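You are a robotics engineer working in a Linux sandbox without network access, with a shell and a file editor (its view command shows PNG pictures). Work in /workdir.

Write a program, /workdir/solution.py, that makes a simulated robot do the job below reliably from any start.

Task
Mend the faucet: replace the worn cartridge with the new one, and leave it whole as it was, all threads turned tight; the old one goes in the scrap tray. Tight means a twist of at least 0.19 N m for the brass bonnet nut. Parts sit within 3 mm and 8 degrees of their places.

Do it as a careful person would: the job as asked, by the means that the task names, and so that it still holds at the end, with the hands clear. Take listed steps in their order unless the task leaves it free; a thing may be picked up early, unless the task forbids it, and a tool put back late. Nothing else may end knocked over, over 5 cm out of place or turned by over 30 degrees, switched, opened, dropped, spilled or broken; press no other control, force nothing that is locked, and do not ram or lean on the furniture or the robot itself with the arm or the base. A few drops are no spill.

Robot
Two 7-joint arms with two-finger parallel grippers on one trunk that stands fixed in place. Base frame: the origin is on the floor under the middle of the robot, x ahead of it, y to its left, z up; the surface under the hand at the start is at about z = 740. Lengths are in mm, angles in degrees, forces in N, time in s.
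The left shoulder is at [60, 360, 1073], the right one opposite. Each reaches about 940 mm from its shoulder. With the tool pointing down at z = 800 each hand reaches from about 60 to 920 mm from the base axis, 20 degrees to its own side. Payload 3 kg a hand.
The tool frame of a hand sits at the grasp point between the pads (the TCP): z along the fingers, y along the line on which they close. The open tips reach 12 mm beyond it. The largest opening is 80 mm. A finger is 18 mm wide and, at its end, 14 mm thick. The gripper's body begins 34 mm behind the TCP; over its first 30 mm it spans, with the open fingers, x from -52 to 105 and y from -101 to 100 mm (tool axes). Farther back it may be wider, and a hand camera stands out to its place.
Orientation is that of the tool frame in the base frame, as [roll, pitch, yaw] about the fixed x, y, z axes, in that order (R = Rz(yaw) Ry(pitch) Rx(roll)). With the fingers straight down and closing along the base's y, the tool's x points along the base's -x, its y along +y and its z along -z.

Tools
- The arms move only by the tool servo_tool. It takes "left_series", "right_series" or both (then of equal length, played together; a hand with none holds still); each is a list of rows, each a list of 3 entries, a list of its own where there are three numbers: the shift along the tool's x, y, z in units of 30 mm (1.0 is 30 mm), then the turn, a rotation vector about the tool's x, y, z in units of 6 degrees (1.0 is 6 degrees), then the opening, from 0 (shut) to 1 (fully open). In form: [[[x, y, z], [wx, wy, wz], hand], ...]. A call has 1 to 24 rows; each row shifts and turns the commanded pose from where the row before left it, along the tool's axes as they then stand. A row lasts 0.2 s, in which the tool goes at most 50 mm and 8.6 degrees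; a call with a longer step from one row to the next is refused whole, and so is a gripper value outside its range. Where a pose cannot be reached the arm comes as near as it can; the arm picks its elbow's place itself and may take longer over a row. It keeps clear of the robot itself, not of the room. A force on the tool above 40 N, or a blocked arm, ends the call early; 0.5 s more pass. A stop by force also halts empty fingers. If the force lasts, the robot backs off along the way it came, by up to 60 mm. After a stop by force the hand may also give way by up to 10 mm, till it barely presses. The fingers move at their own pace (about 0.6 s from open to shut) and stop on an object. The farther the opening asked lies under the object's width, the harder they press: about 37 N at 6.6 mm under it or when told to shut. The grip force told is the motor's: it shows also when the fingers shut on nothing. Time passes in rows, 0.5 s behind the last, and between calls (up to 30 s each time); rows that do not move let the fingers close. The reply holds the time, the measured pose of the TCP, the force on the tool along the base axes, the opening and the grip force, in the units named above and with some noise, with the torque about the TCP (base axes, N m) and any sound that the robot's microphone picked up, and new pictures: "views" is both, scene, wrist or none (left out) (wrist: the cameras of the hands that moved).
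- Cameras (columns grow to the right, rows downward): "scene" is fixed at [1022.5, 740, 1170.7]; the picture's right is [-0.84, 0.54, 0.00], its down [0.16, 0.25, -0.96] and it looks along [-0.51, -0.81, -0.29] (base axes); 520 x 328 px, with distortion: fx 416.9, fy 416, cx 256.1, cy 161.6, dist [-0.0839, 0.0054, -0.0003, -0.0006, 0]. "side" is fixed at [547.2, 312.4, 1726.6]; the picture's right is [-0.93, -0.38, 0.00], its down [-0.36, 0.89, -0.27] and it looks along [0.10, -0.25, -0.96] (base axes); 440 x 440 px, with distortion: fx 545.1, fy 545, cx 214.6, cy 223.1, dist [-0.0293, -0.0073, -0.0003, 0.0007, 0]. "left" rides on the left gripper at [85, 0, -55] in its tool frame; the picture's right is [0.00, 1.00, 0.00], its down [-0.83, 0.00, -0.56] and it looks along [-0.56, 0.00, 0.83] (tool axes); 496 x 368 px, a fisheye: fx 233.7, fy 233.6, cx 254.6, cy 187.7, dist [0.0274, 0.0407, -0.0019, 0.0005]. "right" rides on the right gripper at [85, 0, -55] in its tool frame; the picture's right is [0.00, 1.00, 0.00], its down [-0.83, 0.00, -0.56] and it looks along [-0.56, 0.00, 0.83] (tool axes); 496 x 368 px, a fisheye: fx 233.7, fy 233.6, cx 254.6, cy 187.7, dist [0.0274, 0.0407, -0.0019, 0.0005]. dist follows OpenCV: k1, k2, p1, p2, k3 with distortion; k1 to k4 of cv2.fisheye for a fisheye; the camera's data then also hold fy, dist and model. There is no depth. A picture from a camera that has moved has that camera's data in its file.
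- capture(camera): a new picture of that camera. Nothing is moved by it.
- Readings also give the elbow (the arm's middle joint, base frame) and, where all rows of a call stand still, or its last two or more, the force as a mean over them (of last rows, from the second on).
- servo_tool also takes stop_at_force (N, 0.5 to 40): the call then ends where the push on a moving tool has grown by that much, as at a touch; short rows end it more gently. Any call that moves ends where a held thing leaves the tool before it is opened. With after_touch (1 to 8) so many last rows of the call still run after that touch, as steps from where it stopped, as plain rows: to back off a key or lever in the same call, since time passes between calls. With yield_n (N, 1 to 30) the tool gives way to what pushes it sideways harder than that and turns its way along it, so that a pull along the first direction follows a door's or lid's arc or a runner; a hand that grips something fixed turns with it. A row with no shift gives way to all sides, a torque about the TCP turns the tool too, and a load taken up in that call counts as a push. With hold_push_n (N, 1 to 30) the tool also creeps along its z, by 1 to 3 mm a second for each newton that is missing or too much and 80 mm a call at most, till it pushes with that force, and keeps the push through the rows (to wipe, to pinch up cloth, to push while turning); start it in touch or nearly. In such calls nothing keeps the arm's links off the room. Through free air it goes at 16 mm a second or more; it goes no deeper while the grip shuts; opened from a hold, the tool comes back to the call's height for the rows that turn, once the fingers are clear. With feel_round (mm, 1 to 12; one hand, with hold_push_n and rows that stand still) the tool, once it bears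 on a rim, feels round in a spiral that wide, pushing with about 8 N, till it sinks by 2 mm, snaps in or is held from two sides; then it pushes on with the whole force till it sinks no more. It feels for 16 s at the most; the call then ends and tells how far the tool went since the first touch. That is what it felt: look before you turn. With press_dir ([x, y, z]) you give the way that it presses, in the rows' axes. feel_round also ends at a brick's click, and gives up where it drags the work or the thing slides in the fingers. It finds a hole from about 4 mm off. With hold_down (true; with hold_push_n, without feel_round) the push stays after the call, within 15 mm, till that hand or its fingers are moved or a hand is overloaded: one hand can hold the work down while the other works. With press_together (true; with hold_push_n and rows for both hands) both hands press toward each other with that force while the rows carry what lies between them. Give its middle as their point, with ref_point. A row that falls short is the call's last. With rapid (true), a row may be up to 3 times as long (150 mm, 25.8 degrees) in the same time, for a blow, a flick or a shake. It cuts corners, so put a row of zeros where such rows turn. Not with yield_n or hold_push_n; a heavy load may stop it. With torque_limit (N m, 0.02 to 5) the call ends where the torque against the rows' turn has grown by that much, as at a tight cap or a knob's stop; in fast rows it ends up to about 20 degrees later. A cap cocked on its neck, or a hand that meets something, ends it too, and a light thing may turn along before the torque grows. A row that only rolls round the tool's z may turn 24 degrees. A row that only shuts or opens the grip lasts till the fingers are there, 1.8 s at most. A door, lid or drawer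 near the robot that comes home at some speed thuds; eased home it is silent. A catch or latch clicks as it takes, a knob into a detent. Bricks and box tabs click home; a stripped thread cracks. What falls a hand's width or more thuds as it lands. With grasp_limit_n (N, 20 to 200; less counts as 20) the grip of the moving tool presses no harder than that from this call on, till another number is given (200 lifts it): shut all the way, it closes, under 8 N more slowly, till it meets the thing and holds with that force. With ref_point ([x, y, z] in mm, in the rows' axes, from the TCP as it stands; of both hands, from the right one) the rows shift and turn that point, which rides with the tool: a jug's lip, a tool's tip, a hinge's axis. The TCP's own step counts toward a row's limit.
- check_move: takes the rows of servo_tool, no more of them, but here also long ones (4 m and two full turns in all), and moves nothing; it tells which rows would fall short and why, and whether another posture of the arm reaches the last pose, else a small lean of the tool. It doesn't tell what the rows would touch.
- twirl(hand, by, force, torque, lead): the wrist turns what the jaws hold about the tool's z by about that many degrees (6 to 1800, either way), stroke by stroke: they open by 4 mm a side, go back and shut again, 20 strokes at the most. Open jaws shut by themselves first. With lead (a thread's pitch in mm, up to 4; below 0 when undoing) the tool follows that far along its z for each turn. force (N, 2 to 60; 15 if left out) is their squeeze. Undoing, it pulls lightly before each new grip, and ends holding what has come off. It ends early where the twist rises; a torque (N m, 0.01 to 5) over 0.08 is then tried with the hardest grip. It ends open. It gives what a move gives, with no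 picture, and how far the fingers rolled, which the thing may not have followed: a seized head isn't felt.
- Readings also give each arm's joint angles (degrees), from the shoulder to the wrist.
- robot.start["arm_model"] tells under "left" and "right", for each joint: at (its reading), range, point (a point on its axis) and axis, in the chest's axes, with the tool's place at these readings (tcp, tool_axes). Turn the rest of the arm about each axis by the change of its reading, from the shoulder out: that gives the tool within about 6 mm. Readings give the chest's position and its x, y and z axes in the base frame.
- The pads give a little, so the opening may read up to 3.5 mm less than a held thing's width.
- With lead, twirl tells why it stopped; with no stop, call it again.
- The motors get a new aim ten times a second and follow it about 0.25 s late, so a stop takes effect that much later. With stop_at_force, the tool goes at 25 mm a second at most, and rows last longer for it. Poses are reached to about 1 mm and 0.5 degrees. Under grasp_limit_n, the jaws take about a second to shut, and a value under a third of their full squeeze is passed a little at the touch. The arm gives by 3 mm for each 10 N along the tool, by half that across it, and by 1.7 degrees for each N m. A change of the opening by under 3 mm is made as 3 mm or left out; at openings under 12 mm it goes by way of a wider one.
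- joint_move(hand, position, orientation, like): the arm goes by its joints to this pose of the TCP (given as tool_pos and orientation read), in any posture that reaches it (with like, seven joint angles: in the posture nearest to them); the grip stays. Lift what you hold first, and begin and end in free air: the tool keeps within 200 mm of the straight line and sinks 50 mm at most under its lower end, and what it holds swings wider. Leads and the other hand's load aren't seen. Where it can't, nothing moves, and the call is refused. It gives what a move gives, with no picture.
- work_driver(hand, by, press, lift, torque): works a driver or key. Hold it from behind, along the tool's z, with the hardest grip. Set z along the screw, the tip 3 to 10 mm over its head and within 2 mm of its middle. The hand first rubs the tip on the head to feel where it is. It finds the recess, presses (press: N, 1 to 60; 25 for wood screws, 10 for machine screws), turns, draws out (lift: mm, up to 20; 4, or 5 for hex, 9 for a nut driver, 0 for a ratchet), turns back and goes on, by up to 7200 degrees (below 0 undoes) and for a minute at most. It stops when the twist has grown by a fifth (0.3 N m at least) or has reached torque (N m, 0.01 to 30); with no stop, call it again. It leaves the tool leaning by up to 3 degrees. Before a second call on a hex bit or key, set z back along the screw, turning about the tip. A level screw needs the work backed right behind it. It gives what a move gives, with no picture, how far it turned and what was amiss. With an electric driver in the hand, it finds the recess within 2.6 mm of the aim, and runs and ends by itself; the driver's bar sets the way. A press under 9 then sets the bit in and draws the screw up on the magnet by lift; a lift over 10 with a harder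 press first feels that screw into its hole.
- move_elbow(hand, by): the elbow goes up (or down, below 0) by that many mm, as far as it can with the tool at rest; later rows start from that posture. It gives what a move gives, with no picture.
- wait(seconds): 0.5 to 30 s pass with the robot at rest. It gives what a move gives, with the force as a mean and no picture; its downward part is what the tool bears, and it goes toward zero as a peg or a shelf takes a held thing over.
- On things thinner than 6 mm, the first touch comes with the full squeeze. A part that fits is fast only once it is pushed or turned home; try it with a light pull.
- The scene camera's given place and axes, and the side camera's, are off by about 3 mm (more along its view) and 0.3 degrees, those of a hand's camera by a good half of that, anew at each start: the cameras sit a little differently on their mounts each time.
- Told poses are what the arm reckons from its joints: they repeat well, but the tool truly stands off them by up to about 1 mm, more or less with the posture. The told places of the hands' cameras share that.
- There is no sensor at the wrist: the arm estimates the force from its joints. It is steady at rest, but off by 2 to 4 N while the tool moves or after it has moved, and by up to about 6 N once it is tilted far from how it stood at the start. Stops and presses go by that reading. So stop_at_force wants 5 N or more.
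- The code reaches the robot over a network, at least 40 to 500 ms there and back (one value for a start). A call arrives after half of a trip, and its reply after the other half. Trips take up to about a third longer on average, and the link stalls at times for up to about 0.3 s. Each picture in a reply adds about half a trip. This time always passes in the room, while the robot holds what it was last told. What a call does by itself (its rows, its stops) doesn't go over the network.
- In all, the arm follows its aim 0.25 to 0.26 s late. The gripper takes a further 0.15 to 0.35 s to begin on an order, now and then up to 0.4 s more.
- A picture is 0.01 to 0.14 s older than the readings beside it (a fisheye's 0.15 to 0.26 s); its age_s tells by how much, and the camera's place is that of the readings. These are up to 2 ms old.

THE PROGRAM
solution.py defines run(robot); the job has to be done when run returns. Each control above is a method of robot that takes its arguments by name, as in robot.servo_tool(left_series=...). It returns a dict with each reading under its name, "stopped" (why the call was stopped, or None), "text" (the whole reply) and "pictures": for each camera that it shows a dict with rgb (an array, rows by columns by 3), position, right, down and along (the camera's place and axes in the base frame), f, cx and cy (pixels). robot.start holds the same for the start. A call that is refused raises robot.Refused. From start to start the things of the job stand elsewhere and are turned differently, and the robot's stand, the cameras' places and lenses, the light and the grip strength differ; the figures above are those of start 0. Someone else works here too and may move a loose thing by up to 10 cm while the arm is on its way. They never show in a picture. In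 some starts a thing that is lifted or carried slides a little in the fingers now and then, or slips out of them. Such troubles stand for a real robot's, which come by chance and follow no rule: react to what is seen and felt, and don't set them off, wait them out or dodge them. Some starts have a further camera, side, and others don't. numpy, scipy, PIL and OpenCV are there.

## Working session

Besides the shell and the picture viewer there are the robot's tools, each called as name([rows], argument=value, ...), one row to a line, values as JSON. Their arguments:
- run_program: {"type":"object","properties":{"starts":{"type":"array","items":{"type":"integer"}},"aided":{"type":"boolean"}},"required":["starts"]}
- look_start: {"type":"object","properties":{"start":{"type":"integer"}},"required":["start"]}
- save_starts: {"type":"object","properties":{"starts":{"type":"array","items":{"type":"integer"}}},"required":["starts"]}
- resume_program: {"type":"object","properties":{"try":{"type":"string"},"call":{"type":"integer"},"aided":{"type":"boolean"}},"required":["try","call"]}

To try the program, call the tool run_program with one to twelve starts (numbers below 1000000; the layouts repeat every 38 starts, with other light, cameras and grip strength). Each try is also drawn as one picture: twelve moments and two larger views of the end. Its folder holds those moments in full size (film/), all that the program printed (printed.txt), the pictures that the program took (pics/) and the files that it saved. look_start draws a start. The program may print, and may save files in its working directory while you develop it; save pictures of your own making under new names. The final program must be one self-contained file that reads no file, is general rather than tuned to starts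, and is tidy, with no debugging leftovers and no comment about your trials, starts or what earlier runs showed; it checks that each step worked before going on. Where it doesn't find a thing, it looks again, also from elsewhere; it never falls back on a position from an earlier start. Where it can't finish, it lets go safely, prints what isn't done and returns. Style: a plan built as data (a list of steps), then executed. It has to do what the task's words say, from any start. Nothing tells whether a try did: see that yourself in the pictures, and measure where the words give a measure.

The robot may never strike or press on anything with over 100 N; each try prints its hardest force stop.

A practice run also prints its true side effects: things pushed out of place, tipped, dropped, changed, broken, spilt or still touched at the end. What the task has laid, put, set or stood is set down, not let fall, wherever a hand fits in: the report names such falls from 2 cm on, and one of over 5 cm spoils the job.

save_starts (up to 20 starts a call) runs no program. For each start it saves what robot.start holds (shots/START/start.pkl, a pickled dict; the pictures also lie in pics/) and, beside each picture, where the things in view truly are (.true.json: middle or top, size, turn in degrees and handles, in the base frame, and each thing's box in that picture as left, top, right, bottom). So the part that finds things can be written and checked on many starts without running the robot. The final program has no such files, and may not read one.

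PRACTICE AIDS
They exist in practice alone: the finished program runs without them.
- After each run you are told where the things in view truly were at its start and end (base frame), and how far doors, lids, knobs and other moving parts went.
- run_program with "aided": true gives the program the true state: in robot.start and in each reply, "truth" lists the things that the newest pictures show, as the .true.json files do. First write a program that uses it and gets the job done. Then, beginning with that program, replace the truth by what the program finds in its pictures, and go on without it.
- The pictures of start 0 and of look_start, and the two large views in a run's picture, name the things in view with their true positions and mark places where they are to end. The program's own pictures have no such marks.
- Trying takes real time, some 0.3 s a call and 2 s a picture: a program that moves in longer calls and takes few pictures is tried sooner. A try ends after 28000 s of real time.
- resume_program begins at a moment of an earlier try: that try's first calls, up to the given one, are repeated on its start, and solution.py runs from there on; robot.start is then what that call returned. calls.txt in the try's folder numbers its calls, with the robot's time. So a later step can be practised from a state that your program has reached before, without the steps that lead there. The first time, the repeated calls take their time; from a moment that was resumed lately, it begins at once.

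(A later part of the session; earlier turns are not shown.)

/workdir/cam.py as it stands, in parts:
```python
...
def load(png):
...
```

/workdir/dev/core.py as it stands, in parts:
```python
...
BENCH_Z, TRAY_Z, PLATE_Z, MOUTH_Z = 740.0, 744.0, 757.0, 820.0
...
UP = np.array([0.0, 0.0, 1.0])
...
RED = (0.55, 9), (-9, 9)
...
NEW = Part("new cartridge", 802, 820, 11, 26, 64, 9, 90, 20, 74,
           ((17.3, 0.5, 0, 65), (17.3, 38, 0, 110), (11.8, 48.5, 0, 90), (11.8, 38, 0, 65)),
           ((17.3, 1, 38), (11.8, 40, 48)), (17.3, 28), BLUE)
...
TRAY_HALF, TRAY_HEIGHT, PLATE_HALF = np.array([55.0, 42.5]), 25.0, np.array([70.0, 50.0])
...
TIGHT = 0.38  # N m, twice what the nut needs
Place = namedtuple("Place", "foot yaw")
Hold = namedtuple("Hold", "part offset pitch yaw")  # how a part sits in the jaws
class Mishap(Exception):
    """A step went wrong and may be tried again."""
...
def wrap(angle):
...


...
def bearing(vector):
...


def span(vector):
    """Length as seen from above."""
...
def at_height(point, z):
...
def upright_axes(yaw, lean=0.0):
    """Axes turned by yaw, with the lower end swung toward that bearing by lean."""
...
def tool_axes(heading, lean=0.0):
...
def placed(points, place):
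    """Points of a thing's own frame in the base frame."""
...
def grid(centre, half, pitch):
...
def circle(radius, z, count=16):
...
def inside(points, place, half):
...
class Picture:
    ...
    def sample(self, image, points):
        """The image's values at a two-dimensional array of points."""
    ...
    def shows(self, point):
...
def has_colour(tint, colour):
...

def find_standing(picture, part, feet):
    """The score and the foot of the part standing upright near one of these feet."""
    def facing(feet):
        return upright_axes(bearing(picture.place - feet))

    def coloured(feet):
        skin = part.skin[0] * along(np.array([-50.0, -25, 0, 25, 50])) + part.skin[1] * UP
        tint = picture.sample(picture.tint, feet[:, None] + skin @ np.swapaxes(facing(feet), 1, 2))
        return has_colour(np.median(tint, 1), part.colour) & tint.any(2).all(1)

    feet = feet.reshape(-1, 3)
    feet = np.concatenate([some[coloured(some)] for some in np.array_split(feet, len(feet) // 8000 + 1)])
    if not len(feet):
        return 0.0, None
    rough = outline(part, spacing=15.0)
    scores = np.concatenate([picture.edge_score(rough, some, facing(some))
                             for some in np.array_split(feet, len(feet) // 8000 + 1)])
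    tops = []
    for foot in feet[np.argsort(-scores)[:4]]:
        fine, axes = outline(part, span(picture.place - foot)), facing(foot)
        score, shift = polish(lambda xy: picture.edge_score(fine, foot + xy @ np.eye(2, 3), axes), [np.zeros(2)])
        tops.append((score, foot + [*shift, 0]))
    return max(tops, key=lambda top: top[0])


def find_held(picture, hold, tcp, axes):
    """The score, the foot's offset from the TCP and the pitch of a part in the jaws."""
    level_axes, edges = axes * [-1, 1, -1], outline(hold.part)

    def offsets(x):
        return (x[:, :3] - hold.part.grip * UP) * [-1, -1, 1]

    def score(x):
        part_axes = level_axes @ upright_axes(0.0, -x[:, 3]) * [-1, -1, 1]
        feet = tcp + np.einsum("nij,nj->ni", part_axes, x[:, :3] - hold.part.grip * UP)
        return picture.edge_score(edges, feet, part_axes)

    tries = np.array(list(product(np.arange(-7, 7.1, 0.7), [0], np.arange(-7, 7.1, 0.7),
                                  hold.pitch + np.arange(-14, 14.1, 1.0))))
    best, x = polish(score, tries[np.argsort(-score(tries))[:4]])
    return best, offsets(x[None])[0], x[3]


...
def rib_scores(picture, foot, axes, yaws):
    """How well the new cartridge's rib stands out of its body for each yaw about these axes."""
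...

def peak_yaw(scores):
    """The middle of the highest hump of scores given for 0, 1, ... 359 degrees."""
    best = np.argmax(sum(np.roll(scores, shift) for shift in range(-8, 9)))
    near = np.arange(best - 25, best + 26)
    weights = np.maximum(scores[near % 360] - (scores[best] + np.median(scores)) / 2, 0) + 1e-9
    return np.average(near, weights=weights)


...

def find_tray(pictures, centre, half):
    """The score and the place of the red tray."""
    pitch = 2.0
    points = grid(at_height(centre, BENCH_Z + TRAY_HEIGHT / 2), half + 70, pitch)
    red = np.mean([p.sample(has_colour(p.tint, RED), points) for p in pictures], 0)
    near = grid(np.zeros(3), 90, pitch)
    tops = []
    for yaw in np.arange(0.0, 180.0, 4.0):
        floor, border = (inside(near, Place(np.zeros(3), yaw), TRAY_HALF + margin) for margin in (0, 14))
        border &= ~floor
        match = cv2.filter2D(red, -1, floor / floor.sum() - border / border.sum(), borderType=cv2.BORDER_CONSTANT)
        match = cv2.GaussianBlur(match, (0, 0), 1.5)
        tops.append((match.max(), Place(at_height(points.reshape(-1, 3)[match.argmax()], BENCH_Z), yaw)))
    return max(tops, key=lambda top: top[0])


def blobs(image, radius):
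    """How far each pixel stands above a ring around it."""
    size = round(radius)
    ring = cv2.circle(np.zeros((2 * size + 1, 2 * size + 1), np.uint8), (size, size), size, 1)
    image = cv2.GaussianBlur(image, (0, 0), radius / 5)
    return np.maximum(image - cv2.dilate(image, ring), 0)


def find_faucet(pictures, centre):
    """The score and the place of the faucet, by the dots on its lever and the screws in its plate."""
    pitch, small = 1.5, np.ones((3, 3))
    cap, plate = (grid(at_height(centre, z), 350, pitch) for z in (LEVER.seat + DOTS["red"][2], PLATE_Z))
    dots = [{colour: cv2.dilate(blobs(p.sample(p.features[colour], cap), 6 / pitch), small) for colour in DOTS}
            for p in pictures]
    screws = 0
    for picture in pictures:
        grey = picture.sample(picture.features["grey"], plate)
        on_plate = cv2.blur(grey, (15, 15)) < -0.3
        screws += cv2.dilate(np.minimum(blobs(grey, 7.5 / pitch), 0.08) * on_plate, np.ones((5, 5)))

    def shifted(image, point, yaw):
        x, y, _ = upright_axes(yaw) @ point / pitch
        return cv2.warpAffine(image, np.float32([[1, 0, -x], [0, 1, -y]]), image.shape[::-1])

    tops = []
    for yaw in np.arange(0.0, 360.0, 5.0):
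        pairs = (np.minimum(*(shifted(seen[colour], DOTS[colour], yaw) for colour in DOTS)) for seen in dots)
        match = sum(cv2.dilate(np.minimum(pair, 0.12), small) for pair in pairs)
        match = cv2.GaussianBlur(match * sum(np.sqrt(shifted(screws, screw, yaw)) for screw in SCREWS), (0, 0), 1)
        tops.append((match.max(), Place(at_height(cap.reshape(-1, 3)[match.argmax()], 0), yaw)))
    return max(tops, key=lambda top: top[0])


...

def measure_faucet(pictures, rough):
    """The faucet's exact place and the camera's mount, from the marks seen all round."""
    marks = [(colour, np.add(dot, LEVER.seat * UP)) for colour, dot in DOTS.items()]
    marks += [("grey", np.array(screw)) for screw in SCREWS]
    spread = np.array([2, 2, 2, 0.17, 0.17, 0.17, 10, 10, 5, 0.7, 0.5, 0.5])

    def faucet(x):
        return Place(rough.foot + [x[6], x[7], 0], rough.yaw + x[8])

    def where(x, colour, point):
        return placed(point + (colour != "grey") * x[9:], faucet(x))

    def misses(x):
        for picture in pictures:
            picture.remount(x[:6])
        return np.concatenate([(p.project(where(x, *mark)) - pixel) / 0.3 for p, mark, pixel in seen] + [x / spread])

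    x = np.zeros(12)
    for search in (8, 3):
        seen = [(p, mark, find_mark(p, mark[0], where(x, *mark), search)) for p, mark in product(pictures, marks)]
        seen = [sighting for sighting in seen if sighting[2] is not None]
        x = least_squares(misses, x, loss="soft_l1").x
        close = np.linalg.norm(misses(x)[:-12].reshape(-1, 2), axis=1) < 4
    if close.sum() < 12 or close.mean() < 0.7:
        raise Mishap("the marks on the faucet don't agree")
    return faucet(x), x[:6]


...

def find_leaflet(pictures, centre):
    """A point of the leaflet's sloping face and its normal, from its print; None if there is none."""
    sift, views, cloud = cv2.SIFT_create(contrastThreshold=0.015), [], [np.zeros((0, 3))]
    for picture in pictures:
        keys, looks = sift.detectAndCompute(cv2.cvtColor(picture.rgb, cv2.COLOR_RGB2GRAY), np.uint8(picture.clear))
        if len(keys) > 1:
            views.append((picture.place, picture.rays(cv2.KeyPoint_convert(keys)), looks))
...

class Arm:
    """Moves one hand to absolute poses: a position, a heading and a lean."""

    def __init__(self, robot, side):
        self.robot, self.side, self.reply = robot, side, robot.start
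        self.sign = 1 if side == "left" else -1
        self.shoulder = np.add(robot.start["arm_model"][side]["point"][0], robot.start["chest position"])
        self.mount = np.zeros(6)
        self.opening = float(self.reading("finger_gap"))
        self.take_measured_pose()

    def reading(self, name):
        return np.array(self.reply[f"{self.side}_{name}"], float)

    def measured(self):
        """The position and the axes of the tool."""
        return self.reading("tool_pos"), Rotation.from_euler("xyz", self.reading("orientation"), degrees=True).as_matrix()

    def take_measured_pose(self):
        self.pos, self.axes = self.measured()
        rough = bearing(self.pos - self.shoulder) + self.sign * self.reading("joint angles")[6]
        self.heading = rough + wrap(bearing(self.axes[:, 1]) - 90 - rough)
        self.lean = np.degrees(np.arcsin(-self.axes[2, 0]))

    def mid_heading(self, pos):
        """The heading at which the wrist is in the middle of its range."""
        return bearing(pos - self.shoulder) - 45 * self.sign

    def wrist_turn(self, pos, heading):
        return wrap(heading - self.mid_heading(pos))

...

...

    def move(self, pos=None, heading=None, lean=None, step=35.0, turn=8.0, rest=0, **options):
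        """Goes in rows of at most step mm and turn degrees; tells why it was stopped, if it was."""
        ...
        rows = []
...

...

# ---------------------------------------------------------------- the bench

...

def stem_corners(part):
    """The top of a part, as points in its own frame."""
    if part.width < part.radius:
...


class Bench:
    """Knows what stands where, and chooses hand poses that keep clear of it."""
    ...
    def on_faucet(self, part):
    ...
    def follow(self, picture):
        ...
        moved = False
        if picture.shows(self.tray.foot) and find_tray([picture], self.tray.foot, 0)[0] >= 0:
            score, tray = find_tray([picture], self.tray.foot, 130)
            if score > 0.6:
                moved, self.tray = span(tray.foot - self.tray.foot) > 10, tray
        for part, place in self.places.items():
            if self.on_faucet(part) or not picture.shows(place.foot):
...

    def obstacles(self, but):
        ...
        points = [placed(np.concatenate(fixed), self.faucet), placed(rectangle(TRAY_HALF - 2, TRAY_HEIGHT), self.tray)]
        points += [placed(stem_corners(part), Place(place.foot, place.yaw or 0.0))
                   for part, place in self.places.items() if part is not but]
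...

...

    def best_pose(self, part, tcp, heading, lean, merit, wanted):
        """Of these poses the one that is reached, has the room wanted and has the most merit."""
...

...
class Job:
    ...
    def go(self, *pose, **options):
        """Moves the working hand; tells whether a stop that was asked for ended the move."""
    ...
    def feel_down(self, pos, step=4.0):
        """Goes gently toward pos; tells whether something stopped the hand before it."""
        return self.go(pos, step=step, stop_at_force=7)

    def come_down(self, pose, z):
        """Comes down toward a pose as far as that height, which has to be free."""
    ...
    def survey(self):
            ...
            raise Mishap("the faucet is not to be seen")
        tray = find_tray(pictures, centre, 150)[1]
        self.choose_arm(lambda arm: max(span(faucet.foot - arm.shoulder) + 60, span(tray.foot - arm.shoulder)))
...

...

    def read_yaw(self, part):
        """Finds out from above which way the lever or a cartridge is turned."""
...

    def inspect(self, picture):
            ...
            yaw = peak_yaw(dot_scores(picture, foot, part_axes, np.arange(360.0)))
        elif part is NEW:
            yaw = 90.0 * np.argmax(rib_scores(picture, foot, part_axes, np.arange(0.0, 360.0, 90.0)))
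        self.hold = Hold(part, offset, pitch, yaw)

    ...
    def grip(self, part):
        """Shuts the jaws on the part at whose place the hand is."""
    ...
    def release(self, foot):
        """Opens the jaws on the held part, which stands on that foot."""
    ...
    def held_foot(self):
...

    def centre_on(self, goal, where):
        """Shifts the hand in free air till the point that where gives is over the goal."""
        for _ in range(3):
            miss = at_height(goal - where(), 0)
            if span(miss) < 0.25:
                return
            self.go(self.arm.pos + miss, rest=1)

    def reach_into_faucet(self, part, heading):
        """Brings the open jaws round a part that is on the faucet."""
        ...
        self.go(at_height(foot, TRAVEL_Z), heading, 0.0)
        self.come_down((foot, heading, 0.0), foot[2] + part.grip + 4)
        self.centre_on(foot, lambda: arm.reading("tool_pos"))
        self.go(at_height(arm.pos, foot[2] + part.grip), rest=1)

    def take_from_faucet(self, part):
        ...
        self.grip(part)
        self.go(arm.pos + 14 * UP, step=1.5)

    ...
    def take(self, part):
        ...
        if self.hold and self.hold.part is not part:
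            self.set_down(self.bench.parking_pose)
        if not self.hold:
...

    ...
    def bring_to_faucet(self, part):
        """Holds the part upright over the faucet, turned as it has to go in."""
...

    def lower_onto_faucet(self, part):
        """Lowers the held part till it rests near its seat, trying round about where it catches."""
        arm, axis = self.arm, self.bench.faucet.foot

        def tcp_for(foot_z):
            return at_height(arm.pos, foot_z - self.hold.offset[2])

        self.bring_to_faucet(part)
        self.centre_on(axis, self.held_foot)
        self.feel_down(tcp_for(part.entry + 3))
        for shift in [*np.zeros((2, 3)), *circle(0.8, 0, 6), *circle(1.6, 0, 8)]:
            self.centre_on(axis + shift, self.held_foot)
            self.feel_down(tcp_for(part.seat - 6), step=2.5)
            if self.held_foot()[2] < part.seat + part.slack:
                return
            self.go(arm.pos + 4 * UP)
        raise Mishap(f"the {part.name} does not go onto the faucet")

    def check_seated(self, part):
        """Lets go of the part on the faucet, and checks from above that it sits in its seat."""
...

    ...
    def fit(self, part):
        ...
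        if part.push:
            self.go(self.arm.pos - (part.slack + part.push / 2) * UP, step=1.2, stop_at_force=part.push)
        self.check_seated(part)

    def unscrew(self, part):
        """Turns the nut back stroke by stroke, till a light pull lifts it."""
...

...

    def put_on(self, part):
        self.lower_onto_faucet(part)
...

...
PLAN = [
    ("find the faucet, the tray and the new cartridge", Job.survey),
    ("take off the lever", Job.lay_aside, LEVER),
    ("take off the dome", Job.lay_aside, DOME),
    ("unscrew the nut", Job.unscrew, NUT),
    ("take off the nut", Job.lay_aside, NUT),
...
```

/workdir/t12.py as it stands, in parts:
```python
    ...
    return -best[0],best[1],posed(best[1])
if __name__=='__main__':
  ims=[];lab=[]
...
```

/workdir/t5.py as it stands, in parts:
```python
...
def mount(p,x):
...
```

```bash
cd /workdir; python - <<'E'
import re
s=open('dev/core.py').read()
def rep(a,b,cnt=1):
    global s
    assert s.count(a)>=1,(a)
    assert cnt is None or s.count(a)==cnt,(a,s.count(a))
    s=s.replace(a,b)

# tray
a=s.index('def find_tray('); b=s.index('def blobs(')
s=s[:a]+'''def find_tray(pictures, centre, half, yaws=range(0, 180, 4)):
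    """The score and the place of the red tray, at most half from centre."""
    pitch = 2.0
    points, near = grid(at_height(centre, BENCH_Z), half + 84, pitch), grid(np.zeros(3), 84, pitch)
    masks = [np.where(p.clear, has_colour(p.tint, RED), 0.4) for p in pictures]
    red = np.mean([np.minimum(*(p.sample(mask, points + z * UP) for z in (2, TRAY_HEIGHT - 2)))
                   for p, mask in zip(pictures, masks)], 0)
    tops = []
    for yaw in yaws:
        floor, border = (inside(near, Place(np.zeros(3), yaw), TRAY_HALF + margin) for margin in (0, 14))
        border &= ~floor
        match = cv2.GaussianBlur(cv2.filter2D(red, -1, floor / floor.sum() - border / border.sum()), (0, 0), 1)
        match[span(points - centre) > half] = 0
        tops.append((match.max(), Place(points.reshape(-1, 3)[match.argmax()], yaw)))
    return max(tops, key=lambda top: top[0])


'''+s[b:]
rep('''        if picture.shows(self.tray.foot) and find_tray([picture], self.tray.foot, 0)[0] >= 0:
            score, tray = find_tray([picture], self.tray.foot, 130)
            if score > 0.6:
                moved, self.tray = span(tray.foot - self.tray.foot) > 10, tray
''','''        score, tray = find_tray([picture], self.tray.foot, 130)
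        if score > max(find_tray([picture], self.tray.foot, 3, [self.tray.yaw])[0] + 0.1, 0.6):
            moved, self.tray = True, tray
''')
rep("tray = find_tray(pictures, centre, 150)[1]","tray = find_tray(pictures, centre, 200)[1]")

# arm
a=s.index('class Arm:'); b=s.index('    def mid_heading(')
s=s[:a]+'''class Arm:
    """Moves one hand to absolute poses: a position, a heading and a lean."""

    def __init__(self, robot, side):
        self.robot, self.side, self.reply = robot, side, robot.start
        self.sign = 1 if side == "left" else -1
        self.shoulder = np.add(robot.start["arm_model"][side]["point"][0], robot.start["chest position"])
        self.opening = float(self.reading("finger_gap"))
        self.pos, self.axes = self.measured()
        self.heading = bearing(self.pos - self.shoulder) + self.sign * self.reading("joint angles")[6]
        self.trim(1.0)
        self.camera = (robot.start["pictures"][side]["position"] - self.pos) @ self.axes
        self.mount = np.zeros(6)

    def reading(self, name):
        return np.array(self.reply[f"{self.side}_{name}"], float)

    def measured(self):
        """The position and the axes of the tool."""
        return self.reading("tool_pos"), Rotation.from_euler("xyz", self.reading("orientation"), degrees=True).as_matrix()

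    def trim(self, share):
        """Moves the reckoned pose that share of the way to the measured one."""
        pos, axes = self.measured()
        self.pos = self.pos + share * (pos - self.pos)
        self.axes = self.axes @ Rotation.from_rotvec(share * Rotation.from_matrix(self.axes.T @ axes).as_rotvec()).as_matrix()
        self.heading += wrap(bearing(self.axes[:, 1]) - 90 - self.heading)
        self.lean = np.degrees(np.arcsin(-self.axes[2, 0]))

'''+s[b:]
a=s.index('    def move(self'); b=s.index('# ---------------------------------------------------------------- the bench')
s=s[:a]+'''    def move(self, pos=None, heading=None, lean=None, step=35.0, turn=8.0, rest=0, free=True, **options):
        """Goes in rows of at most step mm and turn degrees; tells why it was stopped, if it was.

        What a free hand ends off its aim is made up for in the next move.
        """
        start = np.array([*self.aim])
        self.aim = np.array([*(start[:3] if pos is None else pos), start[3] if heading is None else heading,
                             start[4] if lean is None else lean])
        way = self.aim - start
        count = int(np.ceil(max(np.linalg.norm(way[:3]) / step, np.linalg.norm(way[3:]) / turn, 1)))
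        poses = start + way * np.minimum(np.arange(1, count + rest + 1) / count, 1)[:, None]
        for some in np.split(poses, range(24, len(poses), 24)):
            self.reply = self.robot.servo_tool(**{f"{self.side}_series": [self.row_to(pose) for pose in some]}, **options)
            if self.reply["stopped"]:
                return self.reply["stopped"]
        return None

'''+s[b:]
open('/tmp/core_try.py','w').write(s)
E
grep -n "stopped in row" runs/022_start0/calls.txt | head -3; python - <<'E'
import pickle,sys
sys.path.insert(0,'/workdir/dev')
L=pickle.load(open('/workdir/runs/022_start0/log.pkl','rb'))
seen=set()
for n,(name,k,rep) in enumerate(L['calls'],1):
    if rep.get('stopped') and rep['stopped'][30:60] not in seen:
        seen.add(rep['stopped'][30:60]); print(n,rep['stopped']); print(rep['text'])
E
grep -rho "stopped[^\"]*torque[^\"]*" runs/0{0,1}*/printed.txt | head -3
```

```text
44 stopped in row 6 (right hand): the force on the tool changed by as much as was asked; the commanded pose now lies on the row's line, as far along as the tool got
time_s: 82.7
left_tool_pos: [400.0, 360.3, 1121.1]
left_orientation: [-179.9, -0.1, 134.9]
left_wrist_force: [-0.5, -1.6, 0.9]
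left_torque: [0.36, 0.03, 0.03]
left_finger_gap: 80.0
left_grip_force: 0.1
left_joint angles: [-26.3, -42.9, 21.6, 147.2, 15.0, 74.3, -59.4]
left_elbow: [-69.1, 262.1, 1357.1]
right_tool_pos: [499.4, -145.2, 761.2]
right_orientation: [179.8, 3.4, -45.6]
right_wrist_force: [2.7, 1.0, 0.5]
right_torque: [-0.23, 0.11, 0.04]
right_finger_gap: 44.6
right_grip_force: 37.3
right_joint angles: [41.3, 28.4, -12.3, 135.1, 27.2, 20.1, -129.9]
right_elbow: [238.1, -226.9, 1312.9]
right joints allow a turn about the tool's z of: [270.0, -140.0]
chest position: [0.0, -0.0, 1073.0]
chest axes: [[1.0, 0.0, 0.0], [0.0, 1.0, 0.0], [0.0, 0.0, 1.0]]
stopped in row 6 (right hand): the force on the tool changed by as much as was asked; the commanded pose now lies on the row's line, as far along as the tool got
stopped: the twist at the wrist rose to the torque asked for'] [4.9, 35.1, 24.9, 107.6, -22.3, 42.1, -75.1]
stopped: the twist at the wrist rose to the torque asked for'] [4.8, 35.0, 24.9, 107.6, -22.1, 42.1, -75.4]
stopped: the twist at the wrist rose to the torque asked for'] [0.9, 36.2, 29.2, 107.6, -26.3, 42.7, -97.3]
```

```bash
cd /workdir; cp dev/core.py dev/core_v1.py; cp /tmp/core_try.py dev/core.py; python - <<'E'
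s=open('dev/core.py').read()
def rep(a,b,cnt=1):
    global s
    assert s.count(a)>=1,(a)
    assert cnt is None or s.count(a)==cnt,(a,s.count(a))
    s=s.replace(a,b)
a=s.index('class Arm:'); b=s.index('    def mid_heading(')
s=s[:a]+'''class Arm:
    """Moves one hand to absolute poses: a position, a heading and a lean."""

    def __init__(self, robot, side):
        self.robot, self.side, self.reply = robot, side, robot.start
        self.sign = 1 if side == "left" else -1
        self.shoulder = np.add(robot.start["arm_model"][side]["point"][0], robot.start["chest position"])
        self.opening = float(self.reading("finger_gap"))
        self.aim_at(self.measured_pose())
        self.reckoned = self.measured()  # where the rows sent so far put the tool
        self.camera = (robot.start["pictures"][side]["position"] - self.pos) @ self.reckoned[1]
        self.mount = np.zeros(6)

    def reading(self, name):
        return np.array(self.reply[f"{self.side}_{name}"], float)

    def measured(self):
        """The position and the axes of the tool."""
        return self.reading("tool_pos"), Rotation.from_euler("xyz", self.reading("orientation"), degrees=True).as_matrix()

    def measured_pose(self):
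        pos, axes = self.measured()
        rough = bearing(pos - self.shoulder) + self.sign * self.reading("joint angles")[6]
        return np.array([*pos, rough + wrap(bearing(axes[:, 1]) - 90 - rough), np.degrees(np.arcsin(-axes[2, 0]))])

    def aim_at(self, pose):
        self.pos, self.heading, self.lean = pose[:3], *pose[3:]
        self.reckoned = self.pos, tool_axes(self.heading, self.lean)

'''+s[b:]
a=s.index('    def move(self'); b=s.index('# ---------------------------------------------------------------- the bench')
s=s[:a]+'''    def row_to(self, pose):
        pos, axes = self.reckoned
        self.aim_at(pose)
        spin = Rotation.from_matrix(axes.T @ self.reckoned[1]).as_rotvec(degrees=True)
        return [np.round((self.pos - pos) @ axes / 30, 6).tolist(), np.round(spin / 6, 6).tolist(), min(self.opening / 80, 1.0)]

    def move(self, pos=None, heading=None, lean=None, step=35.0, turn=7.5, rest=0, loaded=False, **options):
        """Goes in rows of at most step mm and turn degrees; tells why it was stopped, if it was.

        Half of what the tool ends off its aim is made up for in the next move, unless it is loaded.
        """
        start = np.array([*self.pos, self.heading, self.lean])
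        way = np.array([*(self.pos if pos is None else pos), self.heading if heading is None else heading,
                        self.lean if lean is None else lean]) - start
        count = int(np.ceil(max(np.linalg.norm(way[:3]) / step, np.linalg.norm(way[3:]) / turn, 1)))
        poses = start + way * np.minimum(np.arange(1, count + rest + 1) / count, 1)[:, None]
        for some in np.split(poses, range(24, len(poses), 24)):
            self.reply = self.robot.servo_tool(**{f"{self.side}_series": [self.row_to(pose) for pose in some]}, **options)
            if self.reply["stopped"]:
                self.aim_at(start + way * ((self.measured_pose() - start) @ way) / (way @ way + 1e-9))
                return self.reply["stopped"]
        if not loaded:
            (pos, axes), (true_pos, true_axes) = self.reckoned, self.measured()
            self.reckoned = (pos + true_pos) / 2, Rotation.from_matrix([axes, true_axes]).mean().as_matrix()
        return None

    def set_jaws(self, opening):
        """Opens or shuts the jaws, and tells their gap."""
        self.opening = opening
        self.reply = self.robot.servo_tool(**{f"{self.side}_series": [[[0, 0, 0], [0, 0, 0], opening / 80]]})
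        return self.reading("finger_gap")

    def look(self):
        pos, axes = self.measured()
        data = self.robot.capture(camera=self.side)["pictures"][self.side]
        return Picture({**data, "position": pos + axes @ self.camera}, self.mount)


'''+s[b:]
rep('''        elif part is NEW:
            yaw = 90.0 * np.argmax(rib_scores(picture, foot, part_axes, np.arange(0.0, 360.0, 90.0)))
''','')
rep('''    def centre_on(self, goal, where):
        """Shifts the hand in free air till the point that where gives is over the goal."""
        for _ in range(3):
            miss = at_height(goal - where(), 0)
            if span(miss) < 0.25:
                return
            self.go(self.arm.pos + miss, rest=1)

''','')
rep('''        self.come_down((foot, heading, 0.0), foot[2] + part.grip + 4)
        self.centre_on(foot, lambda: arm.reading("tool_pos"))
        self.go(at_height(arm.pos, foot[2] + part.grip), rest=1)
''','''        self.come_down((foot, heading, 0.0), foot[2] + part.grip + 6)
        self.go(foot + part.grip * UP)
''')
rep("self.go(arm.pos + 14 * UP, step=1.5)","self.go(arm.pos + 14 * UP, step=1.5, loaded=True)")
rep("def stem_corners(part):\n    \"\"\"The top of a part, as points in its own frame.\"\"\"","def top_points(part):\n    \"\"\"The top of a part, as points in its own frame.\"\"\"")
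rep("placed(stem_corners(part)","placed(top_points(part)")
a=s.index('    def unscrew(self'); b=s.index('    def put_on(self')
s=s[:a]+'''    def regrip(self, part, heading):
        """Lets go of the nut, turns the wrist to that heading and takes the nut again."""
        height = self.held_foot()[2]
        self.release(at_height(self.bench.faucet.foot, height))
        self.go(at_height(self.arm.pos, height + part.grip + 2), heading, turn=22)
        self.go(self.bench.places[part].foot + part.grip * UP)
        self.grip(part)

    def unscrew(self, part):
        """Turns the nut back stroke by stroke, till a light pull lifts it."""
        arm = self.arm
        if self.hold or not self.bench.on_faucet(part):
            return
        middle = arm.mid_heading(self.bench.faucet.foot)
        self.reach_into_faucet(part, middle - 125)
        self.grip(part)
        for _ in range(10):
            height = arm.reading("tool_pos")[2]
            self.go(arm.pos + 1.5 * UP, loaded=True)
            self.go(None, middle + 125, turn=16, loaded=True, torque_limit=1.0)
            self.go(arm.pos + 4.5 * UP, step=1.5, rest=1, loaded=True)
            if arm.reading("tool_pos")[2] > height + 4.5:
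                return
            self.go(arm.pos - 5 * UP, loaded=True)
            self.regrip(part, middle - 125)
        raise Mishap("the nut does not come off")

    def tighten(self, part):
        """Screws the nut down stroke by stroke, the last stretch in small steps, till it is tight."""
        arm = self.arm
        middle = arm.mid_heading(self.bench.faucet.foot)
        self.reach_into_faucet(part, middle + 125)
        self.grip(part)
        for _ in range(10):
            self.go(arm.pos - 1.5 * UP, loaded=True)
            while arm.heading > middle - 124:
                twist = arm.reading("torque")[2]
                if twist > TIGHT:
                    self.check_seated(part)
                    return
                if twist > TIGHT / 3:
                    self.go(None, arm.heading - 1.5, rest=1, loaded=True)
                else:
                    self.go(None, max(arm.heading - 130, middle - 125), turn=5.5, loaded=True, torque_limit=TIGHT / 3)
            self.regrip(part, middle + 125)
        raise Mishap("the nut does not get tight")

'''+s[b:]
a=s.index('    def lower_onto_faucet(self'); b=s.index('    def check_seated(self')
s=s[:a]+'''    def lower_onto_faucet(self, part):
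        """Lowers the held part till it rests near its seat, trying round about where it catches."""
        arm = self.arm
        self.bring_to_faucet(part)

        def tcp_for(foot_z, shift=0.0):
            return at_height(self.bench.faucet.foot + shift, foot_z) - upright_axes(arm.heading) @ self.hold.offset

        self.feel_down(tcp_for(part.entry + 4))
        for shift in [*np.zeros((2, 3)), *circle(0.8, 0, 6), *circle(1.6, 0, 8)]:
            self.go(tcp_for(part.entry + 3, shift))
            self.feel_down(tcp_for(part.seat - 6, shift), step=2.5)
            if self.held_foot()[2] < part.seat + part.slack:
                return
            self.go(arm.pos + 4 * UP)
        raise Mishap(f"the {part.name} does not go onto the faucet")

'''+s[b:]
rep("step=1.2, stop_at_force=part.push)","step=1.2, loaded=True, stop_at_force=part.push)")
rep("return self.go(pos, step=step, stop_at_force=7)","return self.go(pos, step=step, loaded=True, stop_at_force=7)")
open('dev/core.py','w').write(s)
E
cat > dev/wrap.py <<'E'
"""Development wrapper: records calls and traces the core."""
import sys,pickle,time,traceback,functools,copy,glob
sys.path.insert(0,'/workdir/dev')
import numpy as np, core
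np.set_printoptions(precision=2,suppress=True,linewidth=220)
LOG={'calls':[],'trace':[],'snaps':[]}; T=open('trace.txt','w') if __name__!='__main__' else None
def short(x):
    if isinstance(x,core.Part): return x.name
    if isinstance(x,core.Hold): return f'Hold({x.part.name},{x.offset},p{x.pitch:.1f},y{x.yaw:.1f})'
    if isinstance(x,core.Picture): return f'pic{getattr(x,"n","")}'
    if isinstance(x,(core.Job,core.Bench,core.Arm)) or callable(x): return ''
    if isinstance(x,np.ndarray): return str(x) if x.size<7 else f'arr{x.shape}'
    if isinstance(x,(float,np.floating)): return f'{x:.2f}'
    if isinstance(x,(tuple,list)): return '('+', '.join(map(short,x))+')'
    return str(x)
def note(s): T.write(f'[{len(LOG["calls"])}] {s}\n'); T.flush()
class Proxy:
    def __init__(s,robot): s.r=robot; s.Refused=robot.Refused; s.start=robot.start; LOG['start']=robot.start
    def __getattr__(s,name):
        f=getattr(s.r,name)
        def call(**k):
            try: rep=f(**k)
            except s.r.Refused as e: LOG['calls'].append((name,k,{'refused':str(e)})); note(f'REFUSED {e}'); raise
            slim={a:b for a,b in rep.items() if a!='pictures'}; slim['pictures']={c:{a:b for a,b in p.items() if a!='rgb'} for c,p in rep.get('pictures',{}).items()}
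            LOG['calls'].append((name,k,slim))
            if name=='servo_tool':
                side='left' if 'left_series' in k else 'right'; g=lambda n:rep[f'{side}_{n}']
                extra=[l for l in rep['text'].split('\n') if not l.startswith(('left','right','chest','time_s','stopped','truth'))]
                note(f"   mv{len(k[side+'_series'])} t{rep['time_s']} {g('tool_pos')} {g('orientation')} F{g('wrist_force')} Tz{g('torque')[2]} g{g('finger_gap')} { {a:b for a,b in k.items() if 'series' not in a} or ''} {'STOP '+rep['stopped'].replace('the force on the tool changed by as much as was asked','force').replace('; the commanded pose now lies on the row'+chr(39)+'s line, as far along as the tool got','')[:200] if rep['stopped'] else ''} {extra or ''}")
            return rep
        return call
def traced(owner,name,before=False):
    if not hasattr(owner,name): return
    f=getattr(owner,name)
    @functools.wraps(f)
    def g(*a,**k):
        if before: note(f'> {name} {short(a)}')
        t=time.process_time(); r=f(*a,**k); dt=time.process_time()-t
        if not before: note(f'{name} {short(a)} -> {short(r)}'+(f' {dt:.1f}s' if dt>0.5 else '')); LOG['trace'].append((len(LOG['calls']),name,[getattr(x,'n',x) if isinstance(x,core.Picture) else x for x in a if isinstance(x,(core.Part,core.Hold,core.Picture))],r))
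        return r
    setattr(owner,name,g)
def snapshot(job,words):
    if not job.bench: return
    key=lambda d:{(k.name if isinstance(k,core.Part) else k):v for k,v in d.items()}
    bench={k:v for k,v in vars(job.bench).items() if k!='arm'}; bench['places']=key(bench['places'])
    arm={k:v for k,v in vars(job.arm).items() if k not in('robot',)}; arm['reply']={k:v for k,v in arm['reply'].items() if k!='pictures'}
    LOG['snaps'].append((len(LOG['calls']),words,copy.deepcopy(dict(bench=bench,arm=arm,hold=job.hold and (job.hold.part.name,*job.hold[1:]),missing=[p.name for p in job.missing]))))
def restore(robot,run,call):
    L=pickle.load(open(glob.glob(f'/workdir/runs/{run}/log.pkl')[0],'rb')); n,words,S=[s for s in L['snaps'] if s[0]==call][0]
    LOG['calls']+=L['calls'][:call]; LOG['base']=(run,call)
    P={p.name:p for p in vars(core).values() if isinstance(p,core.Part)}
    arm=core.Arm.__new__(core.Arm); vars(arm).update(S['arm'],robot=robot)
    bench=core.Bench.__new__(core.Bench); vars(bench).update(S['bench'],arm=arm); bench.places={P[k]:v for k,v in bench.places.items()}
    return dict(arm=arm,bench=bench,hold=S['hold'] and core.Hold(P[S['hold'][0]],*S['hold'][1:]),missing={P[k] for k in S['missing']}),words
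def install():
    look=core.Arm.look
    def look2(self): p=look(self); p.n=len(LOG['calls']); LOG.setdefault('mount',{})[p.n]=(self.side,self.mount.copy(),self.measured()); LOG['calls'][-1][2]['pictures'][self.side]['position']=p.told[0]; return p
    core.Arm.look=look2
    for n in ('find_standing','find_held','find_tray','find_faucet','measure_faucet','find_leaflet','peak_yaw','find_lying'): traced(core,n)
    for n in ('best_pose','follow'): traced(core.Bench,n)
    for n in ('take','set_down','grip','release','search','read_yaw','lower_onto_faucet','check_seated','stand_up'): traced(core.Job,n,True)
    ins=core.Job.inspect
    def ins2(self,*a): r=ins(self,*a); note(short(self.hold)); return r
    core.Job.inspect=ins2
    def pr(*a): s=' '.join(map(str,a)); note('PRINT '+s); print(f'[{len(LOG["calls"])}]',s[:200])
    core.print=pr
def run(robot,steps=None,extra=None,resume=None):
    install(); proxy=Proxy(robot); first=0; init=core.Job.__init__
    if resume:
        state,words=restore(proxy,*resume); first=[w for w,*_ in core.PLAN].index(words)
        def init(self,r): vars(self).update(state)
    def init2(self,r): init(self,r); LOG['job']=self
    core.Job.__init__=init2
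    def mark(words,step):
        def g(job,*a): note('STEP '+words); snapshot(job,words); return step(job,*a)
        return g
    core.PLAN[:]=[(w,mark(w,s),*p) for w,s,*p in core.PLAN[first:steps]+(extra or [])]
    try: core.run(proxy)
    except Exception: note(traceback.format_exc()); print(traceback.format_exc()[-600:])
    finally:
        j=LOG.pop('job',None)
        if j and j.bench: LOG['bench']={k:v for k,v in vars(j.bench).items() if k!='arm'}; LOG['side']=j.arm.side
        pickle.dump(LOG,open('log.pkl','wb'))
E
cat > t19.py <<'E'
from dev.an import *
r=Run('022_start0')
T=Place(np.array([602.,104,740]),28)
print([t for t in r.L['start']['truth'] if 'tray' in t['name']][:1])
for n in sorted(r.L['mount'])[:32]:
    p=r.pic(n); a=find_tray([p],T.foot,130); b=find_tray([p],T.foot,3,[28])
    print(n,round(a[0],2),a[1].foot[:2],a[1].yaw,round(b[0],2))
E
python t19.py
```

```text
[{'name': 'scrap tray', 'top': [601.0, 104.0, 744.0], 'size': [100.0, 76.0], 'yaw': -153.0}]
5 0.91 [602. 102.] 28 0.91
7 0.91 [600. 102.] 28 0.91
9 0.9 [602. 104.] 28 0.9
14 0.9 [602. 104.] 28 0.9
16 0.9 [602. 104.] 28 0.9
18 0.37 [588. 124.] 24 0.35
20 0.45 [590. 128.] 4 0.43
22 0.85 [600. 104.] 28 0.85
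24 0.91 [602. 104.] 28 0.91
26 0.34 [614.  88.] 4 0.32
37 0.81 [602. 104.] 28 0.81
39 0.81 [600. 106.] 28 0.81
41 0.71 [600. 106.] 28 0.71
47 0.41 [600. 104.] 104 0.38
59 0.16 [600.  96.] 28 0.15
65 0.01 [512.  12.] 132 0.0
107 0.68 [586.  90.] 140 0.65
109 0.68 [586.  90.] 140 0.65
111 0.61 [582.  92.] 132 0.56
117 0.43 [586.  90.] 124 0.39
129 0.36 [682.  12.] 116 0.19
135 0.19 [530.   6.] 132 0.0
147 0.86 [602. 102.] 24 0.85
149 0.88 [600. 104.] 28 0.88
155 0.63 [600. 104.] 28 0.63
158 0.61 [600. 102.] 28 0.61
160 0.46 [600. 102.] 28 0.46
162 0.1 [536.  82.] 20 0.09
165 0.48 [598. 102.] 28 0.47
168 0.19 [570.  94.] 64 0.12
174 0.58 [602. 104.] 24 0.58
176 0.41 [606. 100.] 24 0.41
```

run_program(starts=[0], aided=true)

```text
start 0: the program ran to its end; ended at 427 s after 219 calls; force stops 0; side effects: none; picture: runs/023_start0/film.png
truly, at the start (base frame, mm): new cartridge middle [454.0, -26.0, 777.0], turned 97.0 degrees; faucet lever middle [644.0, -35.0, 879.0], turned -135.0 degrees; chrome dome middle [619.0, -60.0, 834.0], turned -135.0 degrees; scrap tray top [601.0, 104.0, 744.0], turned -153.0 degrees; scrap tray middle [601.0, 104.0, 752.0], turned -153.0 degrees; faucet leaflet middle [849.0, -96.0, 873.0], turned -134.0 degrees; blue liner tile middle [745.0, 250.0, 748.0], turned -45.0 degrees; green tile middle [764.0, 320.0, 745.0], turned -135.0 degrees
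truly, at the end (base frame, mm): new cartridge middle [621.0, -61.0, 839.0], turned -135.0 degrees; limit ring middle [558.0, -204.0, 744.0], turned 104.0 degrees; faucet lever middle [496.0, -87.0, 760.0], turned -105.0 degrees; brass bonnet nut middle [499.0, 60.0, 761.0], turned -52.0 degrees; chrome dome middle [546.0, -156.0, 764.0], turned 165.0 degrees; worn cartridge middle [604.0, 104.0, 781.0], turned -100.0 degrees; scrap tray top [601.0, 104.0, 744.0], turned -153.0 degrees; scrap tray middle [601.0, 104.0, 752.0], turned -153.0 degrees; blue liner tile middle [745.0, 250.0, 748.0], turned -45.0 degrees
[129] While trying to take off the ring: the ring is not where it should be.
[185] While trying to put the ring back: the ring is not where it should be.
[196] While trying to put the ring back: the ring is not where it should be.
[206] While trying to put the ring back: the ring is not where it should be.
[217] While trying to put the ring back: the ring is not where it should be.
[219] Not done: put the ring back; put the nut back; tighten the nut; push the dome back on; push the lever back on; take the hand away.
```

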